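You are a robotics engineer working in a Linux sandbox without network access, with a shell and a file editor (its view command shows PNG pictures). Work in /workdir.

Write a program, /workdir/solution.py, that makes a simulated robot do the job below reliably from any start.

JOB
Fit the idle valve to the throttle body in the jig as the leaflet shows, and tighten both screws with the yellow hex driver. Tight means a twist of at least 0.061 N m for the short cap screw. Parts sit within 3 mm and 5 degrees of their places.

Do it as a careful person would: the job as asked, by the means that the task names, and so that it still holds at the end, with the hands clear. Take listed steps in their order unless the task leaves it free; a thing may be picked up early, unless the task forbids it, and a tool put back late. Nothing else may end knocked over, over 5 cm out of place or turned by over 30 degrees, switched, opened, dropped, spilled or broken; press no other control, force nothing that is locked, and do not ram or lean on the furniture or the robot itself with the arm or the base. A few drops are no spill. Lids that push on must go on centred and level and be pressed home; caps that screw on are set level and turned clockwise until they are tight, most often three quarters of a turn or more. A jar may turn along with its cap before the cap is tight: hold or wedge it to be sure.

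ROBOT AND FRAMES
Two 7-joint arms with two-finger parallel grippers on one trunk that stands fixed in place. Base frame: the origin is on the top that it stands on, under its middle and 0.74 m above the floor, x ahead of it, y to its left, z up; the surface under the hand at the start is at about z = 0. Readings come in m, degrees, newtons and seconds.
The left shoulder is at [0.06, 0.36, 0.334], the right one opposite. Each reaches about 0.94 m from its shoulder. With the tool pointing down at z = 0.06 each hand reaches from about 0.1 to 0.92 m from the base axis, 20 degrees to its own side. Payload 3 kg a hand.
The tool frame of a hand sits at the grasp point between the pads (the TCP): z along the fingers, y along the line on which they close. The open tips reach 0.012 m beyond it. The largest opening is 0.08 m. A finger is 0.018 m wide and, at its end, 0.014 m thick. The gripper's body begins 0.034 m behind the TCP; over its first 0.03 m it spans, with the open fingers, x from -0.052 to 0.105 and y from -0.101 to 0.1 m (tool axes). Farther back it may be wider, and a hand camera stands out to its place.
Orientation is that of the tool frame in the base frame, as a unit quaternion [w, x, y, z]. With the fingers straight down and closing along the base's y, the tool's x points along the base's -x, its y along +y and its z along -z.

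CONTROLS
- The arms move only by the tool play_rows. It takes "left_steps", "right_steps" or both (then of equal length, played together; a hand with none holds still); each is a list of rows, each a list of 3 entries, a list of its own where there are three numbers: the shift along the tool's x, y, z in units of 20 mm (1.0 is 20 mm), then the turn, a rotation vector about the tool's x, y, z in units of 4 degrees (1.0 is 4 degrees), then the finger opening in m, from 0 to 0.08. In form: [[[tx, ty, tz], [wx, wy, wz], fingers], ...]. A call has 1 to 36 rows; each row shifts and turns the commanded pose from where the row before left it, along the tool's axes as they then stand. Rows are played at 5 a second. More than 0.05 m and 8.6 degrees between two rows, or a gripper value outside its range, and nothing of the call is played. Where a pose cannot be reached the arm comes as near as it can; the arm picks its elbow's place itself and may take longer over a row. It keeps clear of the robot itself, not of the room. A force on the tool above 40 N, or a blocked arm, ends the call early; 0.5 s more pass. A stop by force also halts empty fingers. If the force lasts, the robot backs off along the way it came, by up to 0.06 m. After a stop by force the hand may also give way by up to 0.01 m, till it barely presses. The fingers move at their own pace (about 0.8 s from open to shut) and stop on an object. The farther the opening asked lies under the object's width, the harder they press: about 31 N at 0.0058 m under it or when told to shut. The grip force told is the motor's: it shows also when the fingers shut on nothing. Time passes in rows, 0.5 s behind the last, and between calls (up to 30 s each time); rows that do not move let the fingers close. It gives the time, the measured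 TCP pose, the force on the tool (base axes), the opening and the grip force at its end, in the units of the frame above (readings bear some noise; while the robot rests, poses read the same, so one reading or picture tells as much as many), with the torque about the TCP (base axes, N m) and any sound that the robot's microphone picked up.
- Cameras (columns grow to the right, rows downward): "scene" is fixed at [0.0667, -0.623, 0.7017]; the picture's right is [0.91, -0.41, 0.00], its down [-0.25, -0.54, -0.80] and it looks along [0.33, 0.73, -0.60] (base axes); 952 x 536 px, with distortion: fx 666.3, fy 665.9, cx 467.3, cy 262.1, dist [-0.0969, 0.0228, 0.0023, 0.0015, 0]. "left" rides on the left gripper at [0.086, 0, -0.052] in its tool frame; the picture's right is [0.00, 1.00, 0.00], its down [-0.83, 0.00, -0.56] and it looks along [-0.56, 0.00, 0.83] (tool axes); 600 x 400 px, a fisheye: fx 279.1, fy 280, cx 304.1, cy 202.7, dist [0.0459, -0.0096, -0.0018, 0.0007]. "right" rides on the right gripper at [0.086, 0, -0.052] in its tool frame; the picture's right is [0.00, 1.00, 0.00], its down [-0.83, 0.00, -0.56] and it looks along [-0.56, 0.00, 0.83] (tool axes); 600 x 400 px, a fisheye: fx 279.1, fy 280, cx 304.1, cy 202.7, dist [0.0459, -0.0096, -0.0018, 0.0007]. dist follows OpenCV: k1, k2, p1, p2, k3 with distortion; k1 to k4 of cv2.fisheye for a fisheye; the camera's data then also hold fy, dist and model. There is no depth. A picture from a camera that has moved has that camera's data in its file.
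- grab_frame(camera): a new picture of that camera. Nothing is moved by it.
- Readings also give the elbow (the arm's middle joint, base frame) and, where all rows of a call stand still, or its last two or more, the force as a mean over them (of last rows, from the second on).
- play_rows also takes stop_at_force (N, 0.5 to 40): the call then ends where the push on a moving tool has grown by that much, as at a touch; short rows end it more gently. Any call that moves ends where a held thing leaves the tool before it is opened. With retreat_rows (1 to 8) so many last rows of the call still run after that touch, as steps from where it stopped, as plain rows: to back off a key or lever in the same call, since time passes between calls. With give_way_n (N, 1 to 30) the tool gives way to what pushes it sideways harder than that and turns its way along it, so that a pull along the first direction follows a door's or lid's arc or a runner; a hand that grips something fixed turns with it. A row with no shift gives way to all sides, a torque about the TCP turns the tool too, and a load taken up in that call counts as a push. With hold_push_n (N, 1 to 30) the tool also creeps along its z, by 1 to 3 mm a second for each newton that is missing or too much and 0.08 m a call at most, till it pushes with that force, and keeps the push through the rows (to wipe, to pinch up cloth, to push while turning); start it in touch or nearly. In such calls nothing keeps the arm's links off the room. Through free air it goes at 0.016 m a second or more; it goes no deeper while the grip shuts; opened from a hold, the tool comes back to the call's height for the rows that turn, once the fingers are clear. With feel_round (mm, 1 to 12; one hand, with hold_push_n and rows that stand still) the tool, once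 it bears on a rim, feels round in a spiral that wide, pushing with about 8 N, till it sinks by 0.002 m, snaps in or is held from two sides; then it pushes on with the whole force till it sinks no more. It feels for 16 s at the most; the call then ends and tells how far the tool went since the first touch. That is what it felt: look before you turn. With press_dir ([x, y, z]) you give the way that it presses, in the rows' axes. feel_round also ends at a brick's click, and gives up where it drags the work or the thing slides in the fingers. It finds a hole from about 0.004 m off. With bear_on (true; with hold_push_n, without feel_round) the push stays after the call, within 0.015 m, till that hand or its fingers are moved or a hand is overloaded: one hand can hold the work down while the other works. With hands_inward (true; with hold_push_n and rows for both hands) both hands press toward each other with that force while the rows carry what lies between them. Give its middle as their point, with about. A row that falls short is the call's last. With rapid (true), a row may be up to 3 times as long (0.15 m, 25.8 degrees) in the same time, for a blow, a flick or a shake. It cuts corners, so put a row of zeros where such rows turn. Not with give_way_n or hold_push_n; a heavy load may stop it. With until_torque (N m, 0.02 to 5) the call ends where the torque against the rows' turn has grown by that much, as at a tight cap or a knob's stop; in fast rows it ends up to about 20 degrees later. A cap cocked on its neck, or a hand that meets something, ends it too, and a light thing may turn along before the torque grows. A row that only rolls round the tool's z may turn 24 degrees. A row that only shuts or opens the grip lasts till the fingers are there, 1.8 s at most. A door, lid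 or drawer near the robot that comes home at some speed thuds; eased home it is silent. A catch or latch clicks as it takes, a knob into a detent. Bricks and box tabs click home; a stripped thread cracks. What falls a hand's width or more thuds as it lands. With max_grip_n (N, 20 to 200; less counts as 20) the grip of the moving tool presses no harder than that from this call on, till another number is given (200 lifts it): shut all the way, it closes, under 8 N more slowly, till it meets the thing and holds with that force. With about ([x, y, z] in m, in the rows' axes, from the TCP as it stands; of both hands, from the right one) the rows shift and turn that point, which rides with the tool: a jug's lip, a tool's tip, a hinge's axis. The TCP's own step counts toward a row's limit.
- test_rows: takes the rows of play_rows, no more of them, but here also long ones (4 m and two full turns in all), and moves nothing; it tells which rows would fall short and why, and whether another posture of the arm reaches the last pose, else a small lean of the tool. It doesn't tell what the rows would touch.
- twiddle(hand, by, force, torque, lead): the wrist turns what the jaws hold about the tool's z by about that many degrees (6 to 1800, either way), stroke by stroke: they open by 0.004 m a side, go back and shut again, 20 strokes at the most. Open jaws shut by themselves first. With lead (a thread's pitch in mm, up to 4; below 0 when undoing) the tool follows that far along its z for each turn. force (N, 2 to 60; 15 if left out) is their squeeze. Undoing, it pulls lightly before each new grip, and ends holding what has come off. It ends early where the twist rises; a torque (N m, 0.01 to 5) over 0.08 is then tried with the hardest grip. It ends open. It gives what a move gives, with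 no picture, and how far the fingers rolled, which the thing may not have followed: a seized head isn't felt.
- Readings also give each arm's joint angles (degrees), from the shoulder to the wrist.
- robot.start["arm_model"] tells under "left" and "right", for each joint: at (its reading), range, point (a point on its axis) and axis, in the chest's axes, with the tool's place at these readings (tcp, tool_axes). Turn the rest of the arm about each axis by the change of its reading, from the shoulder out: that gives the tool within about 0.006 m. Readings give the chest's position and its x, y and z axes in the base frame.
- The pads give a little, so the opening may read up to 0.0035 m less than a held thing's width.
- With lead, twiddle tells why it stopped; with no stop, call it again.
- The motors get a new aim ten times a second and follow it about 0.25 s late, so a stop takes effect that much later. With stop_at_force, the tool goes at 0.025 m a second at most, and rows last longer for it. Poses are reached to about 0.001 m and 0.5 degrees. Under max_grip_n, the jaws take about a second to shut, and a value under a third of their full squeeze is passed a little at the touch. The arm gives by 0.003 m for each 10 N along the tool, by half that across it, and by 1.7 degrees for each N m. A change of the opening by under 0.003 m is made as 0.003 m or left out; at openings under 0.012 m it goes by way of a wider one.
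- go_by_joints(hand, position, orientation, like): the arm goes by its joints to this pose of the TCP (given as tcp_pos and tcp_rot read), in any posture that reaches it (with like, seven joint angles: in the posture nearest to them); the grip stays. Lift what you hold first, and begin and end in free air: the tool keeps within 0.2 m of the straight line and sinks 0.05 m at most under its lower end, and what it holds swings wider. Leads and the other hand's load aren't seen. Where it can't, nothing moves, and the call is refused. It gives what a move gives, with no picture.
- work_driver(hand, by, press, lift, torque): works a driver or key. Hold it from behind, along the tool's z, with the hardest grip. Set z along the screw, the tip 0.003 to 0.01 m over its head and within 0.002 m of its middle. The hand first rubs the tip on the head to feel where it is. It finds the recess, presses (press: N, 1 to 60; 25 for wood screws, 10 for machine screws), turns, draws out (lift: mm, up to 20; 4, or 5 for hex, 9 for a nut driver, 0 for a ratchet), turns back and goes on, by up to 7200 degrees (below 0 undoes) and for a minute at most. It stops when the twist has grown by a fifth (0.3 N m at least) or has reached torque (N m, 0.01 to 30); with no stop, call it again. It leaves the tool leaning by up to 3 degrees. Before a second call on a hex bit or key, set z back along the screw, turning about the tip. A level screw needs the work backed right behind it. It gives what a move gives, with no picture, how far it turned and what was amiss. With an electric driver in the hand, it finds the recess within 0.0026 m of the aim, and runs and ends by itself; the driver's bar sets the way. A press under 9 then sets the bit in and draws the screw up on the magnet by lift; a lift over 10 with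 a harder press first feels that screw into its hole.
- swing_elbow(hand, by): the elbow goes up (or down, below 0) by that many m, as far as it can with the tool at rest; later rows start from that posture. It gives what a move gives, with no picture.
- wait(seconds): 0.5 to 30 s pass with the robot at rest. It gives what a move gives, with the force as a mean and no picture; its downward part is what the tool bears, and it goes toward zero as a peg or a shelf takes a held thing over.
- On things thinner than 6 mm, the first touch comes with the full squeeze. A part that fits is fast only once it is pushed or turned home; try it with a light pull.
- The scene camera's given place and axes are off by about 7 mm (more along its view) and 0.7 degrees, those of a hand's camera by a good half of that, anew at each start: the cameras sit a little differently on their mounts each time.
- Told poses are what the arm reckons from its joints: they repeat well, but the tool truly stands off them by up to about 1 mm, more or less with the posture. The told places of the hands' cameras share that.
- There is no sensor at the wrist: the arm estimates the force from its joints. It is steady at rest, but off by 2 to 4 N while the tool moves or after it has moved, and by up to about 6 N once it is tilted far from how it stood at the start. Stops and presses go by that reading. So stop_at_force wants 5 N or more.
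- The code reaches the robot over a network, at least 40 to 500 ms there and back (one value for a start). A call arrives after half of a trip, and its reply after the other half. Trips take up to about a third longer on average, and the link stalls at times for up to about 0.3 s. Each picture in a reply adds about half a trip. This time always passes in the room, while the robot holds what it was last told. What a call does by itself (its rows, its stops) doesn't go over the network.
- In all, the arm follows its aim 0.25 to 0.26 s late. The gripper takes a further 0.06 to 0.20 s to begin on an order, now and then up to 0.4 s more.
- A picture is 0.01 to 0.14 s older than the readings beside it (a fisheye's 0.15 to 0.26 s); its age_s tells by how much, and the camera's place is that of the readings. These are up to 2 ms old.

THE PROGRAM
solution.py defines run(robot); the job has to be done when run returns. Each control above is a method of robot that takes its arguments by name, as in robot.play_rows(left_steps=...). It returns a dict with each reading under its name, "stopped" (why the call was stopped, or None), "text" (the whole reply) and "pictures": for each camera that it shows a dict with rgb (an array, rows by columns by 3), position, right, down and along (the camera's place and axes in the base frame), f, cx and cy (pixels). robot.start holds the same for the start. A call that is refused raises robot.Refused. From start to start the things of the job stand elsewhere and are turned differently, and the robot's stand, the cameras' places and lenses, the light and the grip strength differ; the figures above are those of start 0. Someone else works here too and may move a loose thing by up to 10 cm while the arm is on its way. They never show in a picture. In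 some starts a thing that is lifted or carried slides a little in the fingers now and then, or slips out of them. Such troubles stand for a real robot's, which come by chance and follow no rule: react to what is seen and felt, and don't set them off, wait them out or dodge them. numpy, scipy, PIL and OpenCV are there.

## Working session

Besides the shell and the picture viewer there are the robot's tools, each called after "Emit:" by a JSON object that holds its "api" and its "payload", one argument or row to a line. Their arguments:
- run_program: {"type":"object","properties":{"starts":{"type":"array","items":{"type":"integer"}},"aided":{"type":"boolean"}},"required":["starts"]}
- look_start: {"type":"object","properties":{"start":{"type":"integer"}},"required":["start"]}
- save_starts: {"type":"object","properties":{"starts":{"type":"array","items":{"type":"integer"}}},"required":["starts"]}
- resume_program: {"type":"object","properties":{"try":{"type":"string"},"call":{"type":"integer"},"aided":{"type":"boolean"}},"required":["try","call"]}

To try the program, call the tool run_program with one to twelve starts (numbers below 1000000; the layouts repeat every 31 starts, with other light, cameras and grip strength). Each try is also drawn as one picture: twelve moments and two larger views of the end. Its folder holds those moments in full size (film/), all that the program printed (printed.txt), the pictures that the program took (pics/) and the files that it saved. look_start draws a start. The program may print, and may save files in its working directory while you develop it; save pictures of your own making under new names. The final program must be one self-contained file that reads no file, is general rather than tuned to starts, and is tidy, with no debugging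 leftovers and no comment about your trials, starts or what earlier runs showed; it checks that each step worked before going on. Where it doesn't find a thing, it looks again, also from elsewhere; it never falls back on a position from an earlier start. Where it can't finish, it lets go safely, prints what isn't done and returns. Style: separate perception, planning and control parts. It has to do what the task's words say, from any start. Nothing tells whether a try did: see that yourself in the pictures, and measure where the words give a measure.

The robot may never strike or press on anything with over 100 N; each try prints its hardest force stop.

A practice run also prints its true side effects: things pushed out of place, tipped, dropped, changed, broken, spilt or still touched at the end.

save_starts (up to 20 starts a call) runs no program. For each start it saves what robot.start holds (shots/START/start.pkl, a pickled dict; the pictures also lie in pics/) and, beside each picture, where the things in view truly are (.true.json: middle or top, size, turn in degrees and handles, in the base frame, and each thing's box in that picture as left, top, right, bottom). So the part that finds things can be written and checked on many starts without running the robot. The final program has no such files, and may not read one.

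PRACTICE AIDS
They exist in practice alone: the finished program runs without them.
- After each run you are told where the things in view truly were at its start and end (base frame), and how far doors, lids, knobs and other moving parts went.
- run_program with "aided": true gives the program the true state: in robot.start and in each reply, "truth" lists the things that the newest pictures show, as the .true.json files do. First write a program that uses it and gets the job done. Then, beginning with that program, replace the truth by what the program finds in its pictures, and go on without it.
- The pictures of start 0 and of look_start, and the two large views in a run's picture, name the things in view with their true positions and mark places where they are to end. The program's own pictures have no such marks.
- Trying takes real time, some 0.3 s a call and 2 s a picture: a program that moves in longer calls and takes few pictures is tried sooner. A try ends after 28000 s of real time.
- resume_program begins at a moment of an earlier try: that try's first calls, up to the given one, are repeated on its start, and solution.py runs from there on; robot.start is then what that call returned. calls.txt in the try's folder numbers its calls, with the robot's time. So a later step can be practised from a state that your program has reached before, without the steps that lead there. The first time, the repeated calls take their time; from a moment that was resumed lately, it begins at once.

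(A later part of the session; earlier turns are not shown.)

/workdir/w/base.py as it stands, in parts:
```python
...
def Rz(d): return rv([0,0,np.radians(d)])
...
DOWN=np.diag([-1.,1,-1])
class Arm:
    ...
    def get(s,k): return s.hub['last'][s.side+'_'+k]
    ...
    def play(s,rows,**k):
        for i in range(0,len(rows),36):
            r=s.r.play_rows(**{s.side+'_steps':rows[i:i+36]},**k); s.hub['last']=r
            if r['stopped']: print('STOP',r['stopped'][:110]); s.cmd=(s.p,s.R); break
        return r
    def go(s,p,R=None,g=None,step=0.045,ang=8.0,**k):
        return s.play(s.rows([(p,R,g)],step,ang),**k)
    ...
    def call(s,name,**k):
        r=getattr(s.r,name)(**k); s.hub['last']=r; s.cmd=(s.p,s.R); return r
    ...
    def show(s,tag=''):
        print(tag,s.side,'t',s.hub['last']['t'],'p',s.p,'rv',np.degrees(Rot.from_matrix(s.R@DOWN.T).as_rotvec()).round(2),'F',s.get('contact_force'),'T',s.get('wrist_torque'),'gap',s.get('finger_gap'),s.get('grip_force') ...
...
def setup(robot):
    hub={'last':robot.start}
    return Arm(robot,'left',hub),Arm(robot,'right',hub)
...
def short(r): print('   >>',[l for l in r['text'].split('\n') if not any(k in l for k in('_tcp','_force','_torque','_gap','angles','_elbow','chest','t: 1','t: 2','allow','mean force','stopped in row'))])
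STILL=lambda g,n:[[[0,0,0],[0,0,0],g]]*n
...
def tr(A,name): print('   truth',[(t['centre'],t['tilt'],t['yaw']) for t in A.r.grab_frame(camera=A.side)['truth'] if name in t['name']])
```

View /workdir/w/a.jpg

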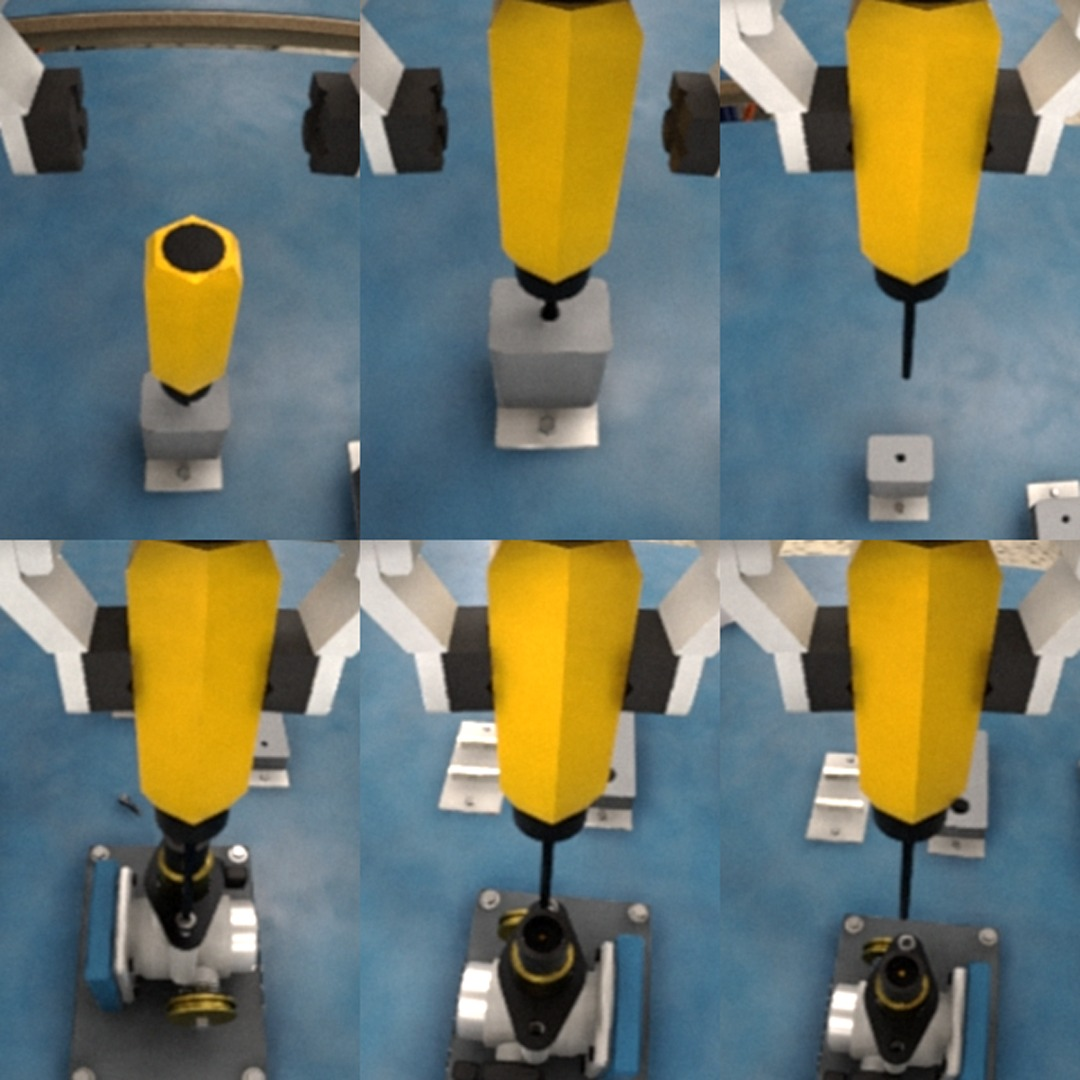

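```bash
cd /workdir
cat > w/e9.py <<'E'
def run(robot):
    L,Rr=setup(robot); Rr.open=0
    R=Rz(-90)@DOWN; p=Rr.p
    print(Rr.hub['last'].get("right joints allow a turn about the tool's z of"))
    r=Rr.go(p-Z*0.012,R,step=0.002,stop_at_force=5); Rr.show('touch'); tr(Rr,'driver')
    for i in range(8):
        r=Rr.play([[[0,0,0],[0,0,1.0],0]]*5,hold_push_n=6); short(r); Rr.show('turn'); t=robot.grab_frame(camera='right')['truth']; print([(x['centre'],x['tilt'],x['yaw']) for x in t if ('screw' in x['name'] and x['centre'][2]>.05) or 'driver' in x['name']])
E
cat w/base.py w/e9.py > solution.py
```

```text
(no output)
```

Emit:
{"api": "resume_program", "payload": {
  "try": "011_start47",
  "call": 100,
  "aided": true
}}

```text
start 47: the program ran to its end; ended at 171 s after 18 calls; force stops 0; side effects: idle driver is still touched; picture: runs/012_start47/film.png
truly, at the start (base frame, m): valve slide middle [0.249, 0.115, 0.012], turned -99.0 degrees; stepper motor middle [0.383, 0.178, 0.03], turned 66.0 degrees; retaining plate middle [0.29, 0.025, 0.016], turned -90.0 degrees; short cap screw middle [0.229, -0.067, 0.003], turned 61.0 degrees; short cap screw middle [0.397, -0.302, 0.003], turned 69.0 degrees; small hex driver middle [0.4, -0.435, 0.08], turned -90.0 degrees; idle valve leaflet middle [0.608, -0.119, 0.133], turned -88.0 degrees
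truly, at the end (base frame, m): stepper motor middle [0.36, -0.175, 0.117], turned 70.0 degrees; retaining plate middle [0.36, -0.175, 0.107], turned -89.0 degrees; short cap screw middle [0.36, -0.151, 0.108], turned -83.0 degrees; short cap screw middle [0.397, -0.302, 0.003], turned 69.0 degrees; small hex driver middle [0.36, -0.151, 0.194], turned -132.0 degrees; idle valve leaflet middle [0.608, -0.119, 0.133], turned -88.0 degrees
108], 0, -82.0), ([0.36, -0.151, 0.194], 0, -130.0)]
   >> ["right hand out of reach, approached as far as the arm can: row 1 (row 1: the arm would meet the robot's body; short by 0.0 m and 2.0 degrees)"]
turn right t 163.5 p [ 0.3608 -0.1507  0.2431] rv [   0.29   -0.14 -132.35] F [-0.5, -1.0, 7.0] T [-0.15, -0.26, 0.07] gap 0.0266 21.0 J [-39.5, -73.4, 69.7, 152.2, 64.7, 84.2, 118.8]
[([0.36, -0.151, 0.108], 0, -83.0), ([0.36, -0.151, 0.194], 0, -132.0)]
   >> ["right hand out of reach, approached as far as the arm can: row 1 (row 1: the arm would meet the robot's body; short by 0.0 m and 4.0 degrees)"]
turn right t 164.8 p [ 0.3608 -0.1506  0.2431] rv [   0.29   -0.14 -132.35] F [-0.6, -0.8, 7.3] T [-0.08, -0.23, 0.08] gap 0.0266 20.6 J [-39.5, -73.4, 69.7, 152.2, 64.7, 84.2, 118.8]
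[([0.36, -0.151, 0.108], 0, -83.0), ([0.36, -0.151, 0.194], 0, -132.0)]
   >> ["right hand out of reach, approached as far as the arm can: row 1 (row 1: the arm would meet the robot's body; short by 0.0 m and 4.0 degrees)"]
turn right t 166.1 p [ 0.3608 -0.1506  0.2431] rv [   0.29   -0.14 -132.35] F [-0.7, -0.7, 7.4] T [-0.09, -0.23, 0.08] gap 0.0266 20.3 J [-39.5, -73.4, 69.7, 152.2, 64.7, 84.2, 118.8]
[([0.36, -0.151, 0.108], 0, -83.0), ([0.36, -0.151, 0.194], 0, -132.0)]
   >> ["right hand out of reach, approached as far as the arm can: row 1 (row 1: the arm would meet the robot's body; short by 0.0 m and 4.0 degrees)"]
turn right t 167.4 p [ 0.3607 -0.1506  0.2431] rv [   0.29   -0.14 -132.35] F [-0.6, -0.8, 7.4] T [-0.06, -0.21, 0.08] gap 0.0266 20.5 J [-39.5, -73.4, 69.7, 152.2, 64.6, 84.2, 118.8]
[([0.36, -0.151, 0.108], 0, -83.0), ([0.36, -0.151, 0.194], 0, -132.0)]
   >> ["right hand out of reach, approached as far as the arm can: row 1 (row 1: the arm would meet the robot's body; short by 0.0 m and 4.0 degrees)"]
turn right t 168.8 p [ 0.3607 -0.1506  0.2431] rv [   0.29   -0.   -132.35] F [-0.8, -0.7, 7.2] T [-0.09, -0.21, 0.1] gap 0.0266 21.2 J [-39.5, -73.4, 69.7, 152.2, 64.6, 84.2, 118.8]
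[([0.36, -0.151, 0.108], 0, -83.0), ([0.36, -0.151, 0.194], 0, -132.0)]
   >> ["right hand out of reach, approached as far as the arm can: row 1 (row 1: the arm would meet the robot's body; short by 0.0 m and 4.0 degrees)"]
turn right t 170.1 p [ 0.3607 -0.1506  0.2431] rv [   0.29   -0.14 -132.35] F [-0.9, -0.6, 7.6] T [-0.05, -0.18, 0.09] gap 0.0266 20.6 J [-39.5, -73.4, 69.7, 152.2, 64.6, 84.2, 118.8]
[([0.36, -0.151, 0.108], 0, -83.0), ([0.36, -0.151, 0.194], 0, -132.0)]
```

```bash
cd /workdir; head -10 runs/012_start47/printed.txt | cut -c1-260
```

```text
None
STOP stopped in row 5 (right hand): the force on the tool changed by as much as was asked; the commanded pose now l
touch right t 157.9 p [ 0.3605 -0.1505  0.2433] rv [ -0.13  -0.25 -90.  ] F [-1.9, -0.6, -0.1] T [0.04, -0.09, 0.13] gap 0.0266 20.9 J [-4.0, -31.3, 40.8, 157.1, 25.8, 50.6, 105.4]
   truth [([0.36, -0.151, 0.194], 0, -90.0)]
   >> []
turn right t 160.1 p [ 0.3609 -0.1503  0.2432] rv [   0.13    0.13 -110.11] F [-1.1, -1.9, 4.5] T [0.11, -0.07, 0.1] gap 0.0266 21.3 J [-12.1, -35.4, 49.0, 156.5, 33.1, 53.5, 119.9]
[([0.36, -0.151, 0.108], 0, -66.0), ([0.36, -0.151, 0.194], 0, -110.0)]
   >> []
turn right t 162.2 p [ 0.3612 -0.1508  0.2431] rv [   0.14    0.43 -129.94] F [-1.5, 1.6, 9.2] T [0.14, -0.15, -0.02] gap 0.0266 20.9 J [-35.8, -64.1, 68.1, 152.9, 59.5, 76.5, 119.9]
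[([0.36, -0.151, 0.108], 0, -82.0), ([0.36, -0.151, 0.194], 0, -130.0)]
```

```bash
cd /workdir
cat > w/e9.py <<'E'
def st(Rr):
    t=Rr.r.grab_frame(camera='right')['truth']; return [(x['centre'],x['tilt'],x['yaw']) for x in t if ('screw' in x['name'] and x['centre'][2]>.05) or 'driver' in x['name']]
def run(robot):
    L,Rr=setup(robot); Rr.open=0
    p=np.array([0.3602,-0.1508,0.2465])
    for yaw in range(-84,-10,6):
        R=Rz(yaw)@DOWN
        Rr.go(p,R); r=Rr.go(p-Z*0.009,R,step=0.002,stop_at_force=6); print(yaw,Rr.p,Rr.get('contact_force'),st(Rr))
        Rr.go(Rr.p+Z*0.005,R)
E
cat w/base.py w/e9.py > solution.py; sed -i "s/print('STOP',r\['stopped'\]\[:110\]); /'as was asked' in r['stopped'] or print('STOP',r['stopped'][:110]); /" w/base.py;  cat w/base.py w/e9.py > solution.py
```

```text
(no output)
```

Emit:
{"api": "resume_program", "payload": {
  "try": "011_start47",
  "call": 100,
  "aided": true
}}

```text
start 47: the program ran to its end; ended at 207 s after 52 calls; force stops 0; side effects: idle driver is still touched; picture: runs/013_start47/film.png
truly, at the start (base frame, m): valve slide middle [0.249, 0.115, 0.012], turned -99.0 degrees; stepper motor middle [0.383, 0.178, 0.03], turned 66.0 degrees; retaining plate middle [0.29, 0.025, 0.016], turned -90.0 degrees; short cap screw middle [0.229, -0.067, 0.003], turned 61.0 degrees; short cap screw middle [0.397, -0.302, 0.003], turned 69.0 degrees; small hex driver middle [0.4, -0.435, 0.08], turned -90.0 degrees; idle valve leaflet middle [0.608, -0.119, 0.133], turned -88.0 degrees
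truly, at the end (base frame, m): stepper motor middle [0.36, -0.175, 0.117], turned 70.0 degrees; retaining plate middle [0.36, -0.175, 0.107], turned -89.0 degrees; short cap screw middle [0.36, -0.151, 0.108], turned -47.0 degrees; short cap screw middle [0.397, -0.302, 0.003], turned 69.0 degrees; small hex driver middle [0.361, -0.15, 0.2], turned -12.0 degrees; idle valve leaflet middle [0.608, -0.119, 0.133], turned -88.0 degrees
-84 [ 0.3604 -0.1513  0.2413] [-1.1, 0.0, 1.3] [([0.36, -0.151, 0.108], 0, -47.0), ([0.36, -0.151, 0.192], 0, -84.0)]
-78 [ 0.3605 -0.1502  0.2414] [-1.0, -0.6, -1.0] [([0.36, -0.151, 0.108], 0, -47.0), ([0.36, -0.151, 0.192], 0, -78.0)]
-72 [ 0.3596 -0.1507  0.2414] [-0.8, 0.0, -0.4] [([0.36, -0.151, 0.108], 0, -47.0), ([0.36, -0.151, 0.192], 0, -72.0)]
-66 [ 0.3606 -0.151   0.243 ] [-1.4, -1.4, 1.3] [([0.36, -0.151, 0.108], 0, -47.0), ([0.361, -0.151, 0.194], 0, -66.0)]
-60 [ 0.3597 -0.1509  0.2431] [-1.3, -0.7, 0.3] [([0.36, -0.151, 0.108], 0, -47.0), ([0.36, -0.151, 0.194], 0, -60.0)]
-54 [ 0.3597 -0.1511  0.2432] [-2.0, 0.6, 0.2] [([0.36, -0.151, 0.108], 0, -47.0), ([0.36, -0.151, 0.194], 0, -54.0)]
-48 [ 0.3612 -0.151   0.2443] [-0.4, 0.2, -0.3] [([0.36, -0.151, 0.108], 0, -47.0), ([0.362, -0.151, 0.195], 0, -48.0)]
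-42 [ 0.3604 -0.1504  0.2442] [-1.3, -1.0, -0.1] [([0.36, -0.151, 0.108], 0, -47.0), ([0.361, -0.15, 0.195], 0, -42.0)]
-36 [ 0.3602 -0.151   0.2428] [-0.8, 0.0, 0.3] [([0.36, -0.151, 0.108], 0, -47.0), ([0.361, -0.151, 0.194], 1, -36.0)]
-30 [ 0.36   -0.1507  0.2443] [0.2, -0.6, -0.2] [([0.36, -0.151, 0.108], 0, -47.0), ([0.361, -0.15, 0.195], 0, -30.0)]
-24 [ 0.3595 -0.1507  0.2412] [0.4, 0.1, 1.0] [([0.36, -0.151, 0.108], 0, -47.0), ([0.36, -0.151, 0.192], 0, -24.0)]
-18 [ 0.3607 -0.1511  0.241 ] [-1.1, -0.8, -0.6] [([0.36, -0.151, 0.108], 0, -47.0), ([0.361, -0.151, 0.192], 1, -18.0)]
-12 [ 0.3603 -0.1505  0.2439] [-1.0, 0.1, 0.1] [([0.36, -0.151, 0.108], 0, -47.0), ([0.361, -0.15, 0.195], 0, -12.0)]
```

```bash
cd /workdir
cat > w/e9.py <<'E'
def st(Rr):
    t=Rr.r.grab_frame(camera='right')['truth']; return [(x['centre'],x['tilt'],x['yaw']) for x in t if ('screw' in x['name'] and x['centre'][2]>.05) or 'driver' in x['name']]
def run(robot):
    L,Rr=setup(robot); Rr.open=0
    p=np.array([0.3602,-0.1508,0.2485])
    R=Rz(42)@DOWN
    Rr.go(p,R); Rr.show('start')
    for i in range(4):
        r=Rr.call('work_driver',hand='right',by=3600,press=10,lift=5,torque=0.12); print(r['text'][r['text'].find('turned'):]); Rr.show('w'); print(r['right_mean force'],st(Rr))
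        if r['stopped'] and 'twist' in r['stopped']: break
        q=Rr.p; Rr.go(q+Z*0.008); yaw=np.degrees(np.arctan2(Rr.R[1,1],Rr.R[0,1]))-90
        Rr.go(p,Rz(yaw)@DOWN)
E
cat w/base.py w/e9.py > solution.py
```

```text
(no output)
```

Emit:
{"api": "resume_program", "payload": {
  "try": "011_start47",
  "call": 100,
  "aided": true
}}

```text
start 47: the program crashed; ended at 219 s after 2 calls; force stops 0; side effects: idle driver is still touched; picture: runs/014_start47/film.png
truly, at the start (base frame, m): valve slide middle [0.249, 0.115, 0.012], turned -99.0 degrees; stepper motor middle [0.383, 0.178, 0.03], turned 66.0 degrees; retaining plate middle [0.29, 0.025, 0.016], turned -90.0 degrees; short cap screw middle [0.229, -0.067, 0.003], turned 61.0 degrees; short cap screw middle [0.397, -0.302, 0.003], turned 69.0 degrees; small hex driver middle [0.4, -0.435, 0.08], turned -90.0 degrees; idle valve leaflet middle [0.608, -0.119, 0.133], turned -88.0 degrees
truly, at the end (base frame, m): stepper motor middle [0.36, -0.175, 0.117], turned 70.0 degrees; retaining plate middle [0.36, -0.175, 0.107], turned -89.0 degrees; short cap screw middle [0.36, -0.151, 0.107], turned 88.0 degrees; short cap screw middle [0.397, -0.302, 0.003], turned 69.0 degrees; small hex driver middle [0.359, -0.152, 0.199], turned -91.0 degrees; idle valve leaflet middle [0.608, -0.119, 0.133], turned -88.0 degrees
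start right t 160.2 p [ 0.3603 -0.151   0.2481] rv [ 0.12  0.12 41.84] F [-1.4, 0.9, -1.7] T [-0.05, -0.08, 0.04] gap 0.0266 21.4 J [20.6, -26.0, 14.9, 157.7, 8.9, 47.9, -13.8]
turned: 372.0
w right t 219.3 p [ 0.3596 -0.1527  0.2485] rv [ -0.26   0.26 -90.81] F [0.1, -0.8, -0.9] T [0.1, 0.06, 0.0] gap 0.0266 20.6 J [1.2, -30.4, 34.9, 157.2, 22.2, 50.9, 108.6]
Traceback (most recent call last):
  File "solution.py", line 76, in run
    r=Rr.call('work_driver',hand='right',by=3600,press=10,lift=5,torque=0.12); print(r['text'][r['text'].find('turned'):]); Rr.show('w'); print(r['right_mean force'],st(Rr))
                                                                                                                                                ~^^^^^^^^^^^^^^^^^^^^
KeyError: 'right_mean force'
```

```bash
cd /workdir
cat > w/e9.py <<'E'
def st(Rr):
    t=Rr.r.grab_frame(camera='right')['truth']; return [(x['centre'],x['tilt'],x['yaw']) for x in t if ('screw' in x['name'] and x['centre'][2]>.05) or 'driver' in x['name']]
def yaw(R): return np.degrees(np.arctan2(R[1,1],R[0,1]))-90
def run(robot):
    L,Rr=setup(robot); Rr.open=0
    p=np.array([0.3602,-0.1508,0.2485])
    Rr.go(p,Rz(42)@DOWN); y0=162
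    Rr.go(p,Rz(y0)@DOWN); Rr.show('start'); z=0.2440
    for i in range(12):
        Rr.go([p[0],p[1],z],Rz(y0)@DOWN); T0=Rr.get('wrist_torque')[2]
        r=Rr.play(STILL(0,3)+[[[0,0,0],[0,0,6.0],0]]*10,hold_push_n=7,until_torque=0.12); short(r)
        print(i,r['t'],Rr.p,round(yaw(Rr.R)),Rr.get('contact_force'),T0,Rr.get('wrist_torque')[2],Rr.get('joint angles')[6],st(Rr))
        if r['stopped']: break
        z=Rr.p[2]+0.002; Rr.cmd=(Rr.p,Rr.R)
        Rr.go([p[0],p[1],z+0.004]); Rr.play([[[0,0,0],[0,0,-6.0],0]]*10); Rr.cmd=(Rr.cmd[0],Rr.cmd[1]@Rz(-240))
    for i in range(14):
        r=Rr.play([[[0,0,0],[0,0,0.5],0]]+STILL(0,2)); short(r)
        print(i,Rr.p,round(yaw(Rr.R),1),Rr.get('contact_force'),Rr.get('wrist_torque')[2],Rr.get('finger_gap'),st(Rr))
E
cat w/base.py w/e9.py > solution.py
```

```text
(no output)
```

Emit:
{"api": "resume_program", "payload": {
  "try": "011_start47",
  "call": 100,
  "aided": true
}}

```text
start 47: the program ran to its end; ended at 191 s after 33 calls; force stops 0; side effects: idle driver is still touched; picture: runs/015_start47/film.png
truly, at the start (base frame, m): valve slide middle [0.249, 0.115, 0.012], turned -99.0 degrees; stepper motor middle [0.383, 0.178, 0.03], turned 66.0 degrees; retaining plate middle [0.29, 0.025, 0.016], turned -90.0 degrees; short cap screw middle [0.229, -0.067, 0.003], turned 61.0 degrees; short cap screw middle [0.397, -0.302, 0.003], turned 69.0 degrees; small hex driver middle [0.4, -0.435, 0.08], turned -90.0 degrees; idle valve leaflet middle [0.608, -0.119, 0.133], turned -88.0 degrees
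truly, at the end (base frame, m): stepper motor middle [0.36, -0.175, 0.117], turned 70.0 degrees; retaining plate middle [0.36, -0.175, 0.107], turned -89.0 degrees; short cap screw middle [0.36, -0.151, 0.108], turned -70.0 degrees; short cap screw middle [0.397, -0.302, 0.003], turned 69.0 degrees; small hex driver middle [0.36, -0.15, 0.192], turned 133.0 degrees; idle valve leaflet middle [0.608, -0.119, 0.133], turned -88.0 degrees
start right t 164.0 p [ 0.3599 -0.151   0.2482] rv [  0.    0.  161.7] F [-1.5, 0.4, -1.1] T [-0.02, -0.11, -0.1] gap 0.0266 20.7 J [41.5, -25.5, -7.0, 158.0, -4.1, 47.4, -123.7]
STOP stopped in row 4 (right hand): the torque grew by the amount asked; the commanded pose is now the measured one
   >> []
0 166.6 [ 0.3609 -0.1515  0.2414] -199 [-0.2, -1.1, 1.0] -0.06 0.06 -122.8 [([0.36, -0.151, 0.108], 0, -53.0), ([0.36, -0.151, 0.192], 0, 161.0)]
   >> []
0 [ 0.361  -0.1516  0.2413] -201.5 [-2.0, -0.4, 0.8] 0.05 0.0266 [([0.36, -0.151, 0.108], 0, -53.0), ([0.36, -0.151, 0.192], 0, 159.0)]
   >> []
1 [ 0.361  -0.1516  0.2413] -203.4 [-2.4, 0.0, 0.8] -0.03 0.0266 [([0.36, -0.151, 0.108], 0, -53.0), ([0.36, -0.151, 0.192], 0, 157.0)]
   >> []
2 [ 0.3609 -0.1515  0.2413] -205.5 [-2.7, -0.5, 0.2] -0.03 0.0266 [([0.36, -0.151, 0.108], 0, -53.0), ([0.36, -0.151, 0.192], 0, 155.0)]
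   >> []
3 [ 0.3609 -0.1515  0.2413] -207.3 [-2.3, -0.3, 0.3] 0.1 0.0266 [([0.36, -0.151, 0.108], 0, -53.0), ([0.36, -0.151, 0.192], 0, 153.0)]
   >> []
4 [ 0.3609 -0.1516  0.2413] -209.3 [-1.9, 1.4, -0.5] 0.03 0.0266 [([0.36, -0.151, 0.108], 0, -53.0), ([0.36, -0.151, 0.192], 0, 151.0)]
   >> []
5 [ 0.3609 -0.1516  0.2413] -211.6 [-1.3, -0.4, 0.5] 0.01 0.0266 [([0.36, -0.151, 0.108], 0, -54.0), ([0.36, -0.151, 0.192], 0, 149.0)]
   >> []
6 [ 0.3609 -0.1516  0.2413] -213.4 [-1.8, 0.3, -0.4] 0.11 0.0266 [([0.36, -0.151, 0.108], 0, -56.0), ([0.36, -0.151, 0.192], 0, 147.0)]
   >> []
7 [ 0.3609 -0.1515  0.2413] -215.3 [-0.6, -0.3, -1.2] 0.03 0.0266 [([0.36, -0.151, 0.108], 0, -58.0), ([0.36, -0.151, 0.192], 0, 145.0)]
   >> []
8 [ 0.3609 -0.1515  0.2413] -217.7 [-3.3, -1.5, 0.6] 0.02 0.0266 [([0.36, -0.151, 0.108], 0, -60.0), ([0.36, -0.151, 0.192], 0, 142.0)]
   >> []
9 [ 0.3609 -0.1515  0.2413] -219.5 [0.2, -0.1, 0.5] 0.01 0.0266 [([0.36, -0.151, 0.108], 0, -62.0), ([0.36, -0.151, 0.192], 0, 141.0)]
   >> []
10 [ 0.3609 -0.1515  0.2413] -221.4 [-1.4, -1.4, 0.0] 0.16 0.0266 [([0.36, -0.151, 0.108], 0, -64.0), ([0.36, -0.151, 0.192], 0, 139.0)]
   >> []
11 [ 0.3608 -0.1515  0.2413] -223.6 [-1.7, 0.2, -0.5] 0.05 0.0266 [([0.36, -0.151, 0.108], 0, -66.0), ([0.36, -0.15, 0.192], 0, 136.0)]
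   >> []
12 [ 0.3608 -0.1515  0.2413] -225.4 [-2.0, -0.7, 2.0] -0.06 0.0266 [([0.36, -0.151, 0.108], 0, -68.0), ([0.36, -0.15, 0.192], 0, 135.0)]
   >> []
13 [ 0.3608 -0.1515  0.2413] -227.3 [-0.8, -1.1, -0.3] 0.08 0.0266 [([0.36, -0.151, 0.108], 0, -70.0), ([0.36, -0.15, 0.192], 0, 133.0)]
```

```bash
cd /workdir; grep -v '>> \[\]' runs/015_start47/printed.txt | cut -c1-220
```

```text
start right t 164.0 p [ 0.3599 -0.151   0.2482] rv [  0.    0.  161.7] F [-1.5, 0.4, -1.1] T [-0.02, -0.11, -0.1] gap 0.0266 20.7 J [41.5, -25.5, -7.0, 158.0, -4.1, 47.4, -123.7]
STOP stopped in row 4 (right hand): the torque grew by the amount asked; the commanded pose is now the measured one
0 166.6 [ 0.3609 -0.1515  0.2414] -199 [-0.2, -1.1, 1.0] -0.06 0.06 -122.8 [([0.36, -0.151, 0.108], 0, -53.0), ([0.36, -0.151, 0.192], 0, 161.0)]
0 [ 0.361  -0.1516  0.2413] -201.5 [-2.0, -0.4, 0.8] 0.05 0.0266 [([0.36, -0.151, 0.108], 0, -53.0), ([0.36, -0.151, 0.192], 0, 159.0)]
1 [ 0.361  -0.1516  0.2413] -203.4 [-2.4, 0.0, 0.8] -0.03 0.0266 [([0.36, -0.151, 0.108], 0, -53.0), ([0.36, -0.151, 0.192], 0, 157.0)]
2 [ 0.3609 -0.1515  0.2413] -205.5 [-2.7, -0.5, 0.2] -0.03 0.0266 [([0.36, -0.151, 0.108], 0, -53.0), ([0.36, -0.151, 0.192], 0, 155.0)]
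3 [ 0.3609 -0.1515  0.2413] -207.3 [-2.3, -0.3, 0.3] 0.1 0.0266 [([0.36, -0.151, 0.108], 0, -53.0), ([0.36, -0.151, 0.192], 0, 153.0)]
4 [ 0.3609 -0.1516  0.2413] -209.3 [-1.9, 1.4, -0.5] 0.03 0.0266 [([0.36, -0.151, 0.108], 0, -53.0), ([0.36, -0.151, 0.192], 0, 151.0)]
5 [ 0.3609 -0.1516  0.2413] -211.6 [-1.3, -0.4, 0.5] 0.01 0.0266 [([0.36, -0.151, 0.108], 0, -54.0), ([0.36, -0.151, 0.192], 0, 149.0)]
6 [ 0.3609 -0.1516  0.2413] -213.4 [-1.8, 0.3, -0.4] 0.11 0.0266 [([0.36, -0.151, 0.108], 0, -56.0), ([0.36, -0.151, 0.192], 0, 147.0)]
7 [ 0.3609 -0.1515  0.2413] -215.3 [-0.6, -0.3, -1.2] 0.03 0.0266 [([0.36, -0.151, 0.108], 0, -58.0), ([0.36, -0.151, 0.192], 0, 145.0)]
8 [ 0.3609 -0.1515  0.2413] -217.7 [-3.3, -1.5, 0.6] 0.02 0.0266 [([0.36, -0.151, 0.108], 0, -60.0), ([0.36, -0.151, 0.192], 0, 142.0)]
9 [ 0.3609 -0.1515  0.2413] -219.5 [0.2, -0.1, 0.5] 0.01 0.0266 [([0.36, -0.151, 0.108], 0, -62.0), ([0.36, -0.151, 0.192], 0, 141.0)]
10 [ 0.3609 -0.1515  0.2413] -221.4 [-1.4, -1.4, 0.0] 0.16 0.0266 [([0.36, -0.151, 0.108], 0, -64.0), ([0.36, -0.151, 0.192], 0, 139.0)]
11 [ 0.3608 -0.1515  0.2413] -223.6 [-1.7, 0.2, -0.5] 0.05 0.0266 [([0.36, -0.151, 0.108], 0, -66.0), ([0.36, -0.15, 0.192], 0, 136.0)]
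12 [ 0.3608 -0.1515  0.2413] -225.4 [-2.0, -0.7, 2.0] -0.06 0.0266 [([0.36, -0.151, 0.108], 0, -68.0), ([0.36, -0.15, 0.192], 0, 135.0)]
13 [ 0.3608 -0.1515  0.2413] -227.3 [-0.8, -1.1, -0.3] 0.08 0.0266 [([0.36, -0.151, 0.108], 0, -70.0), ([0.36, -0.15, 0.192], 0, 133.0)]
```

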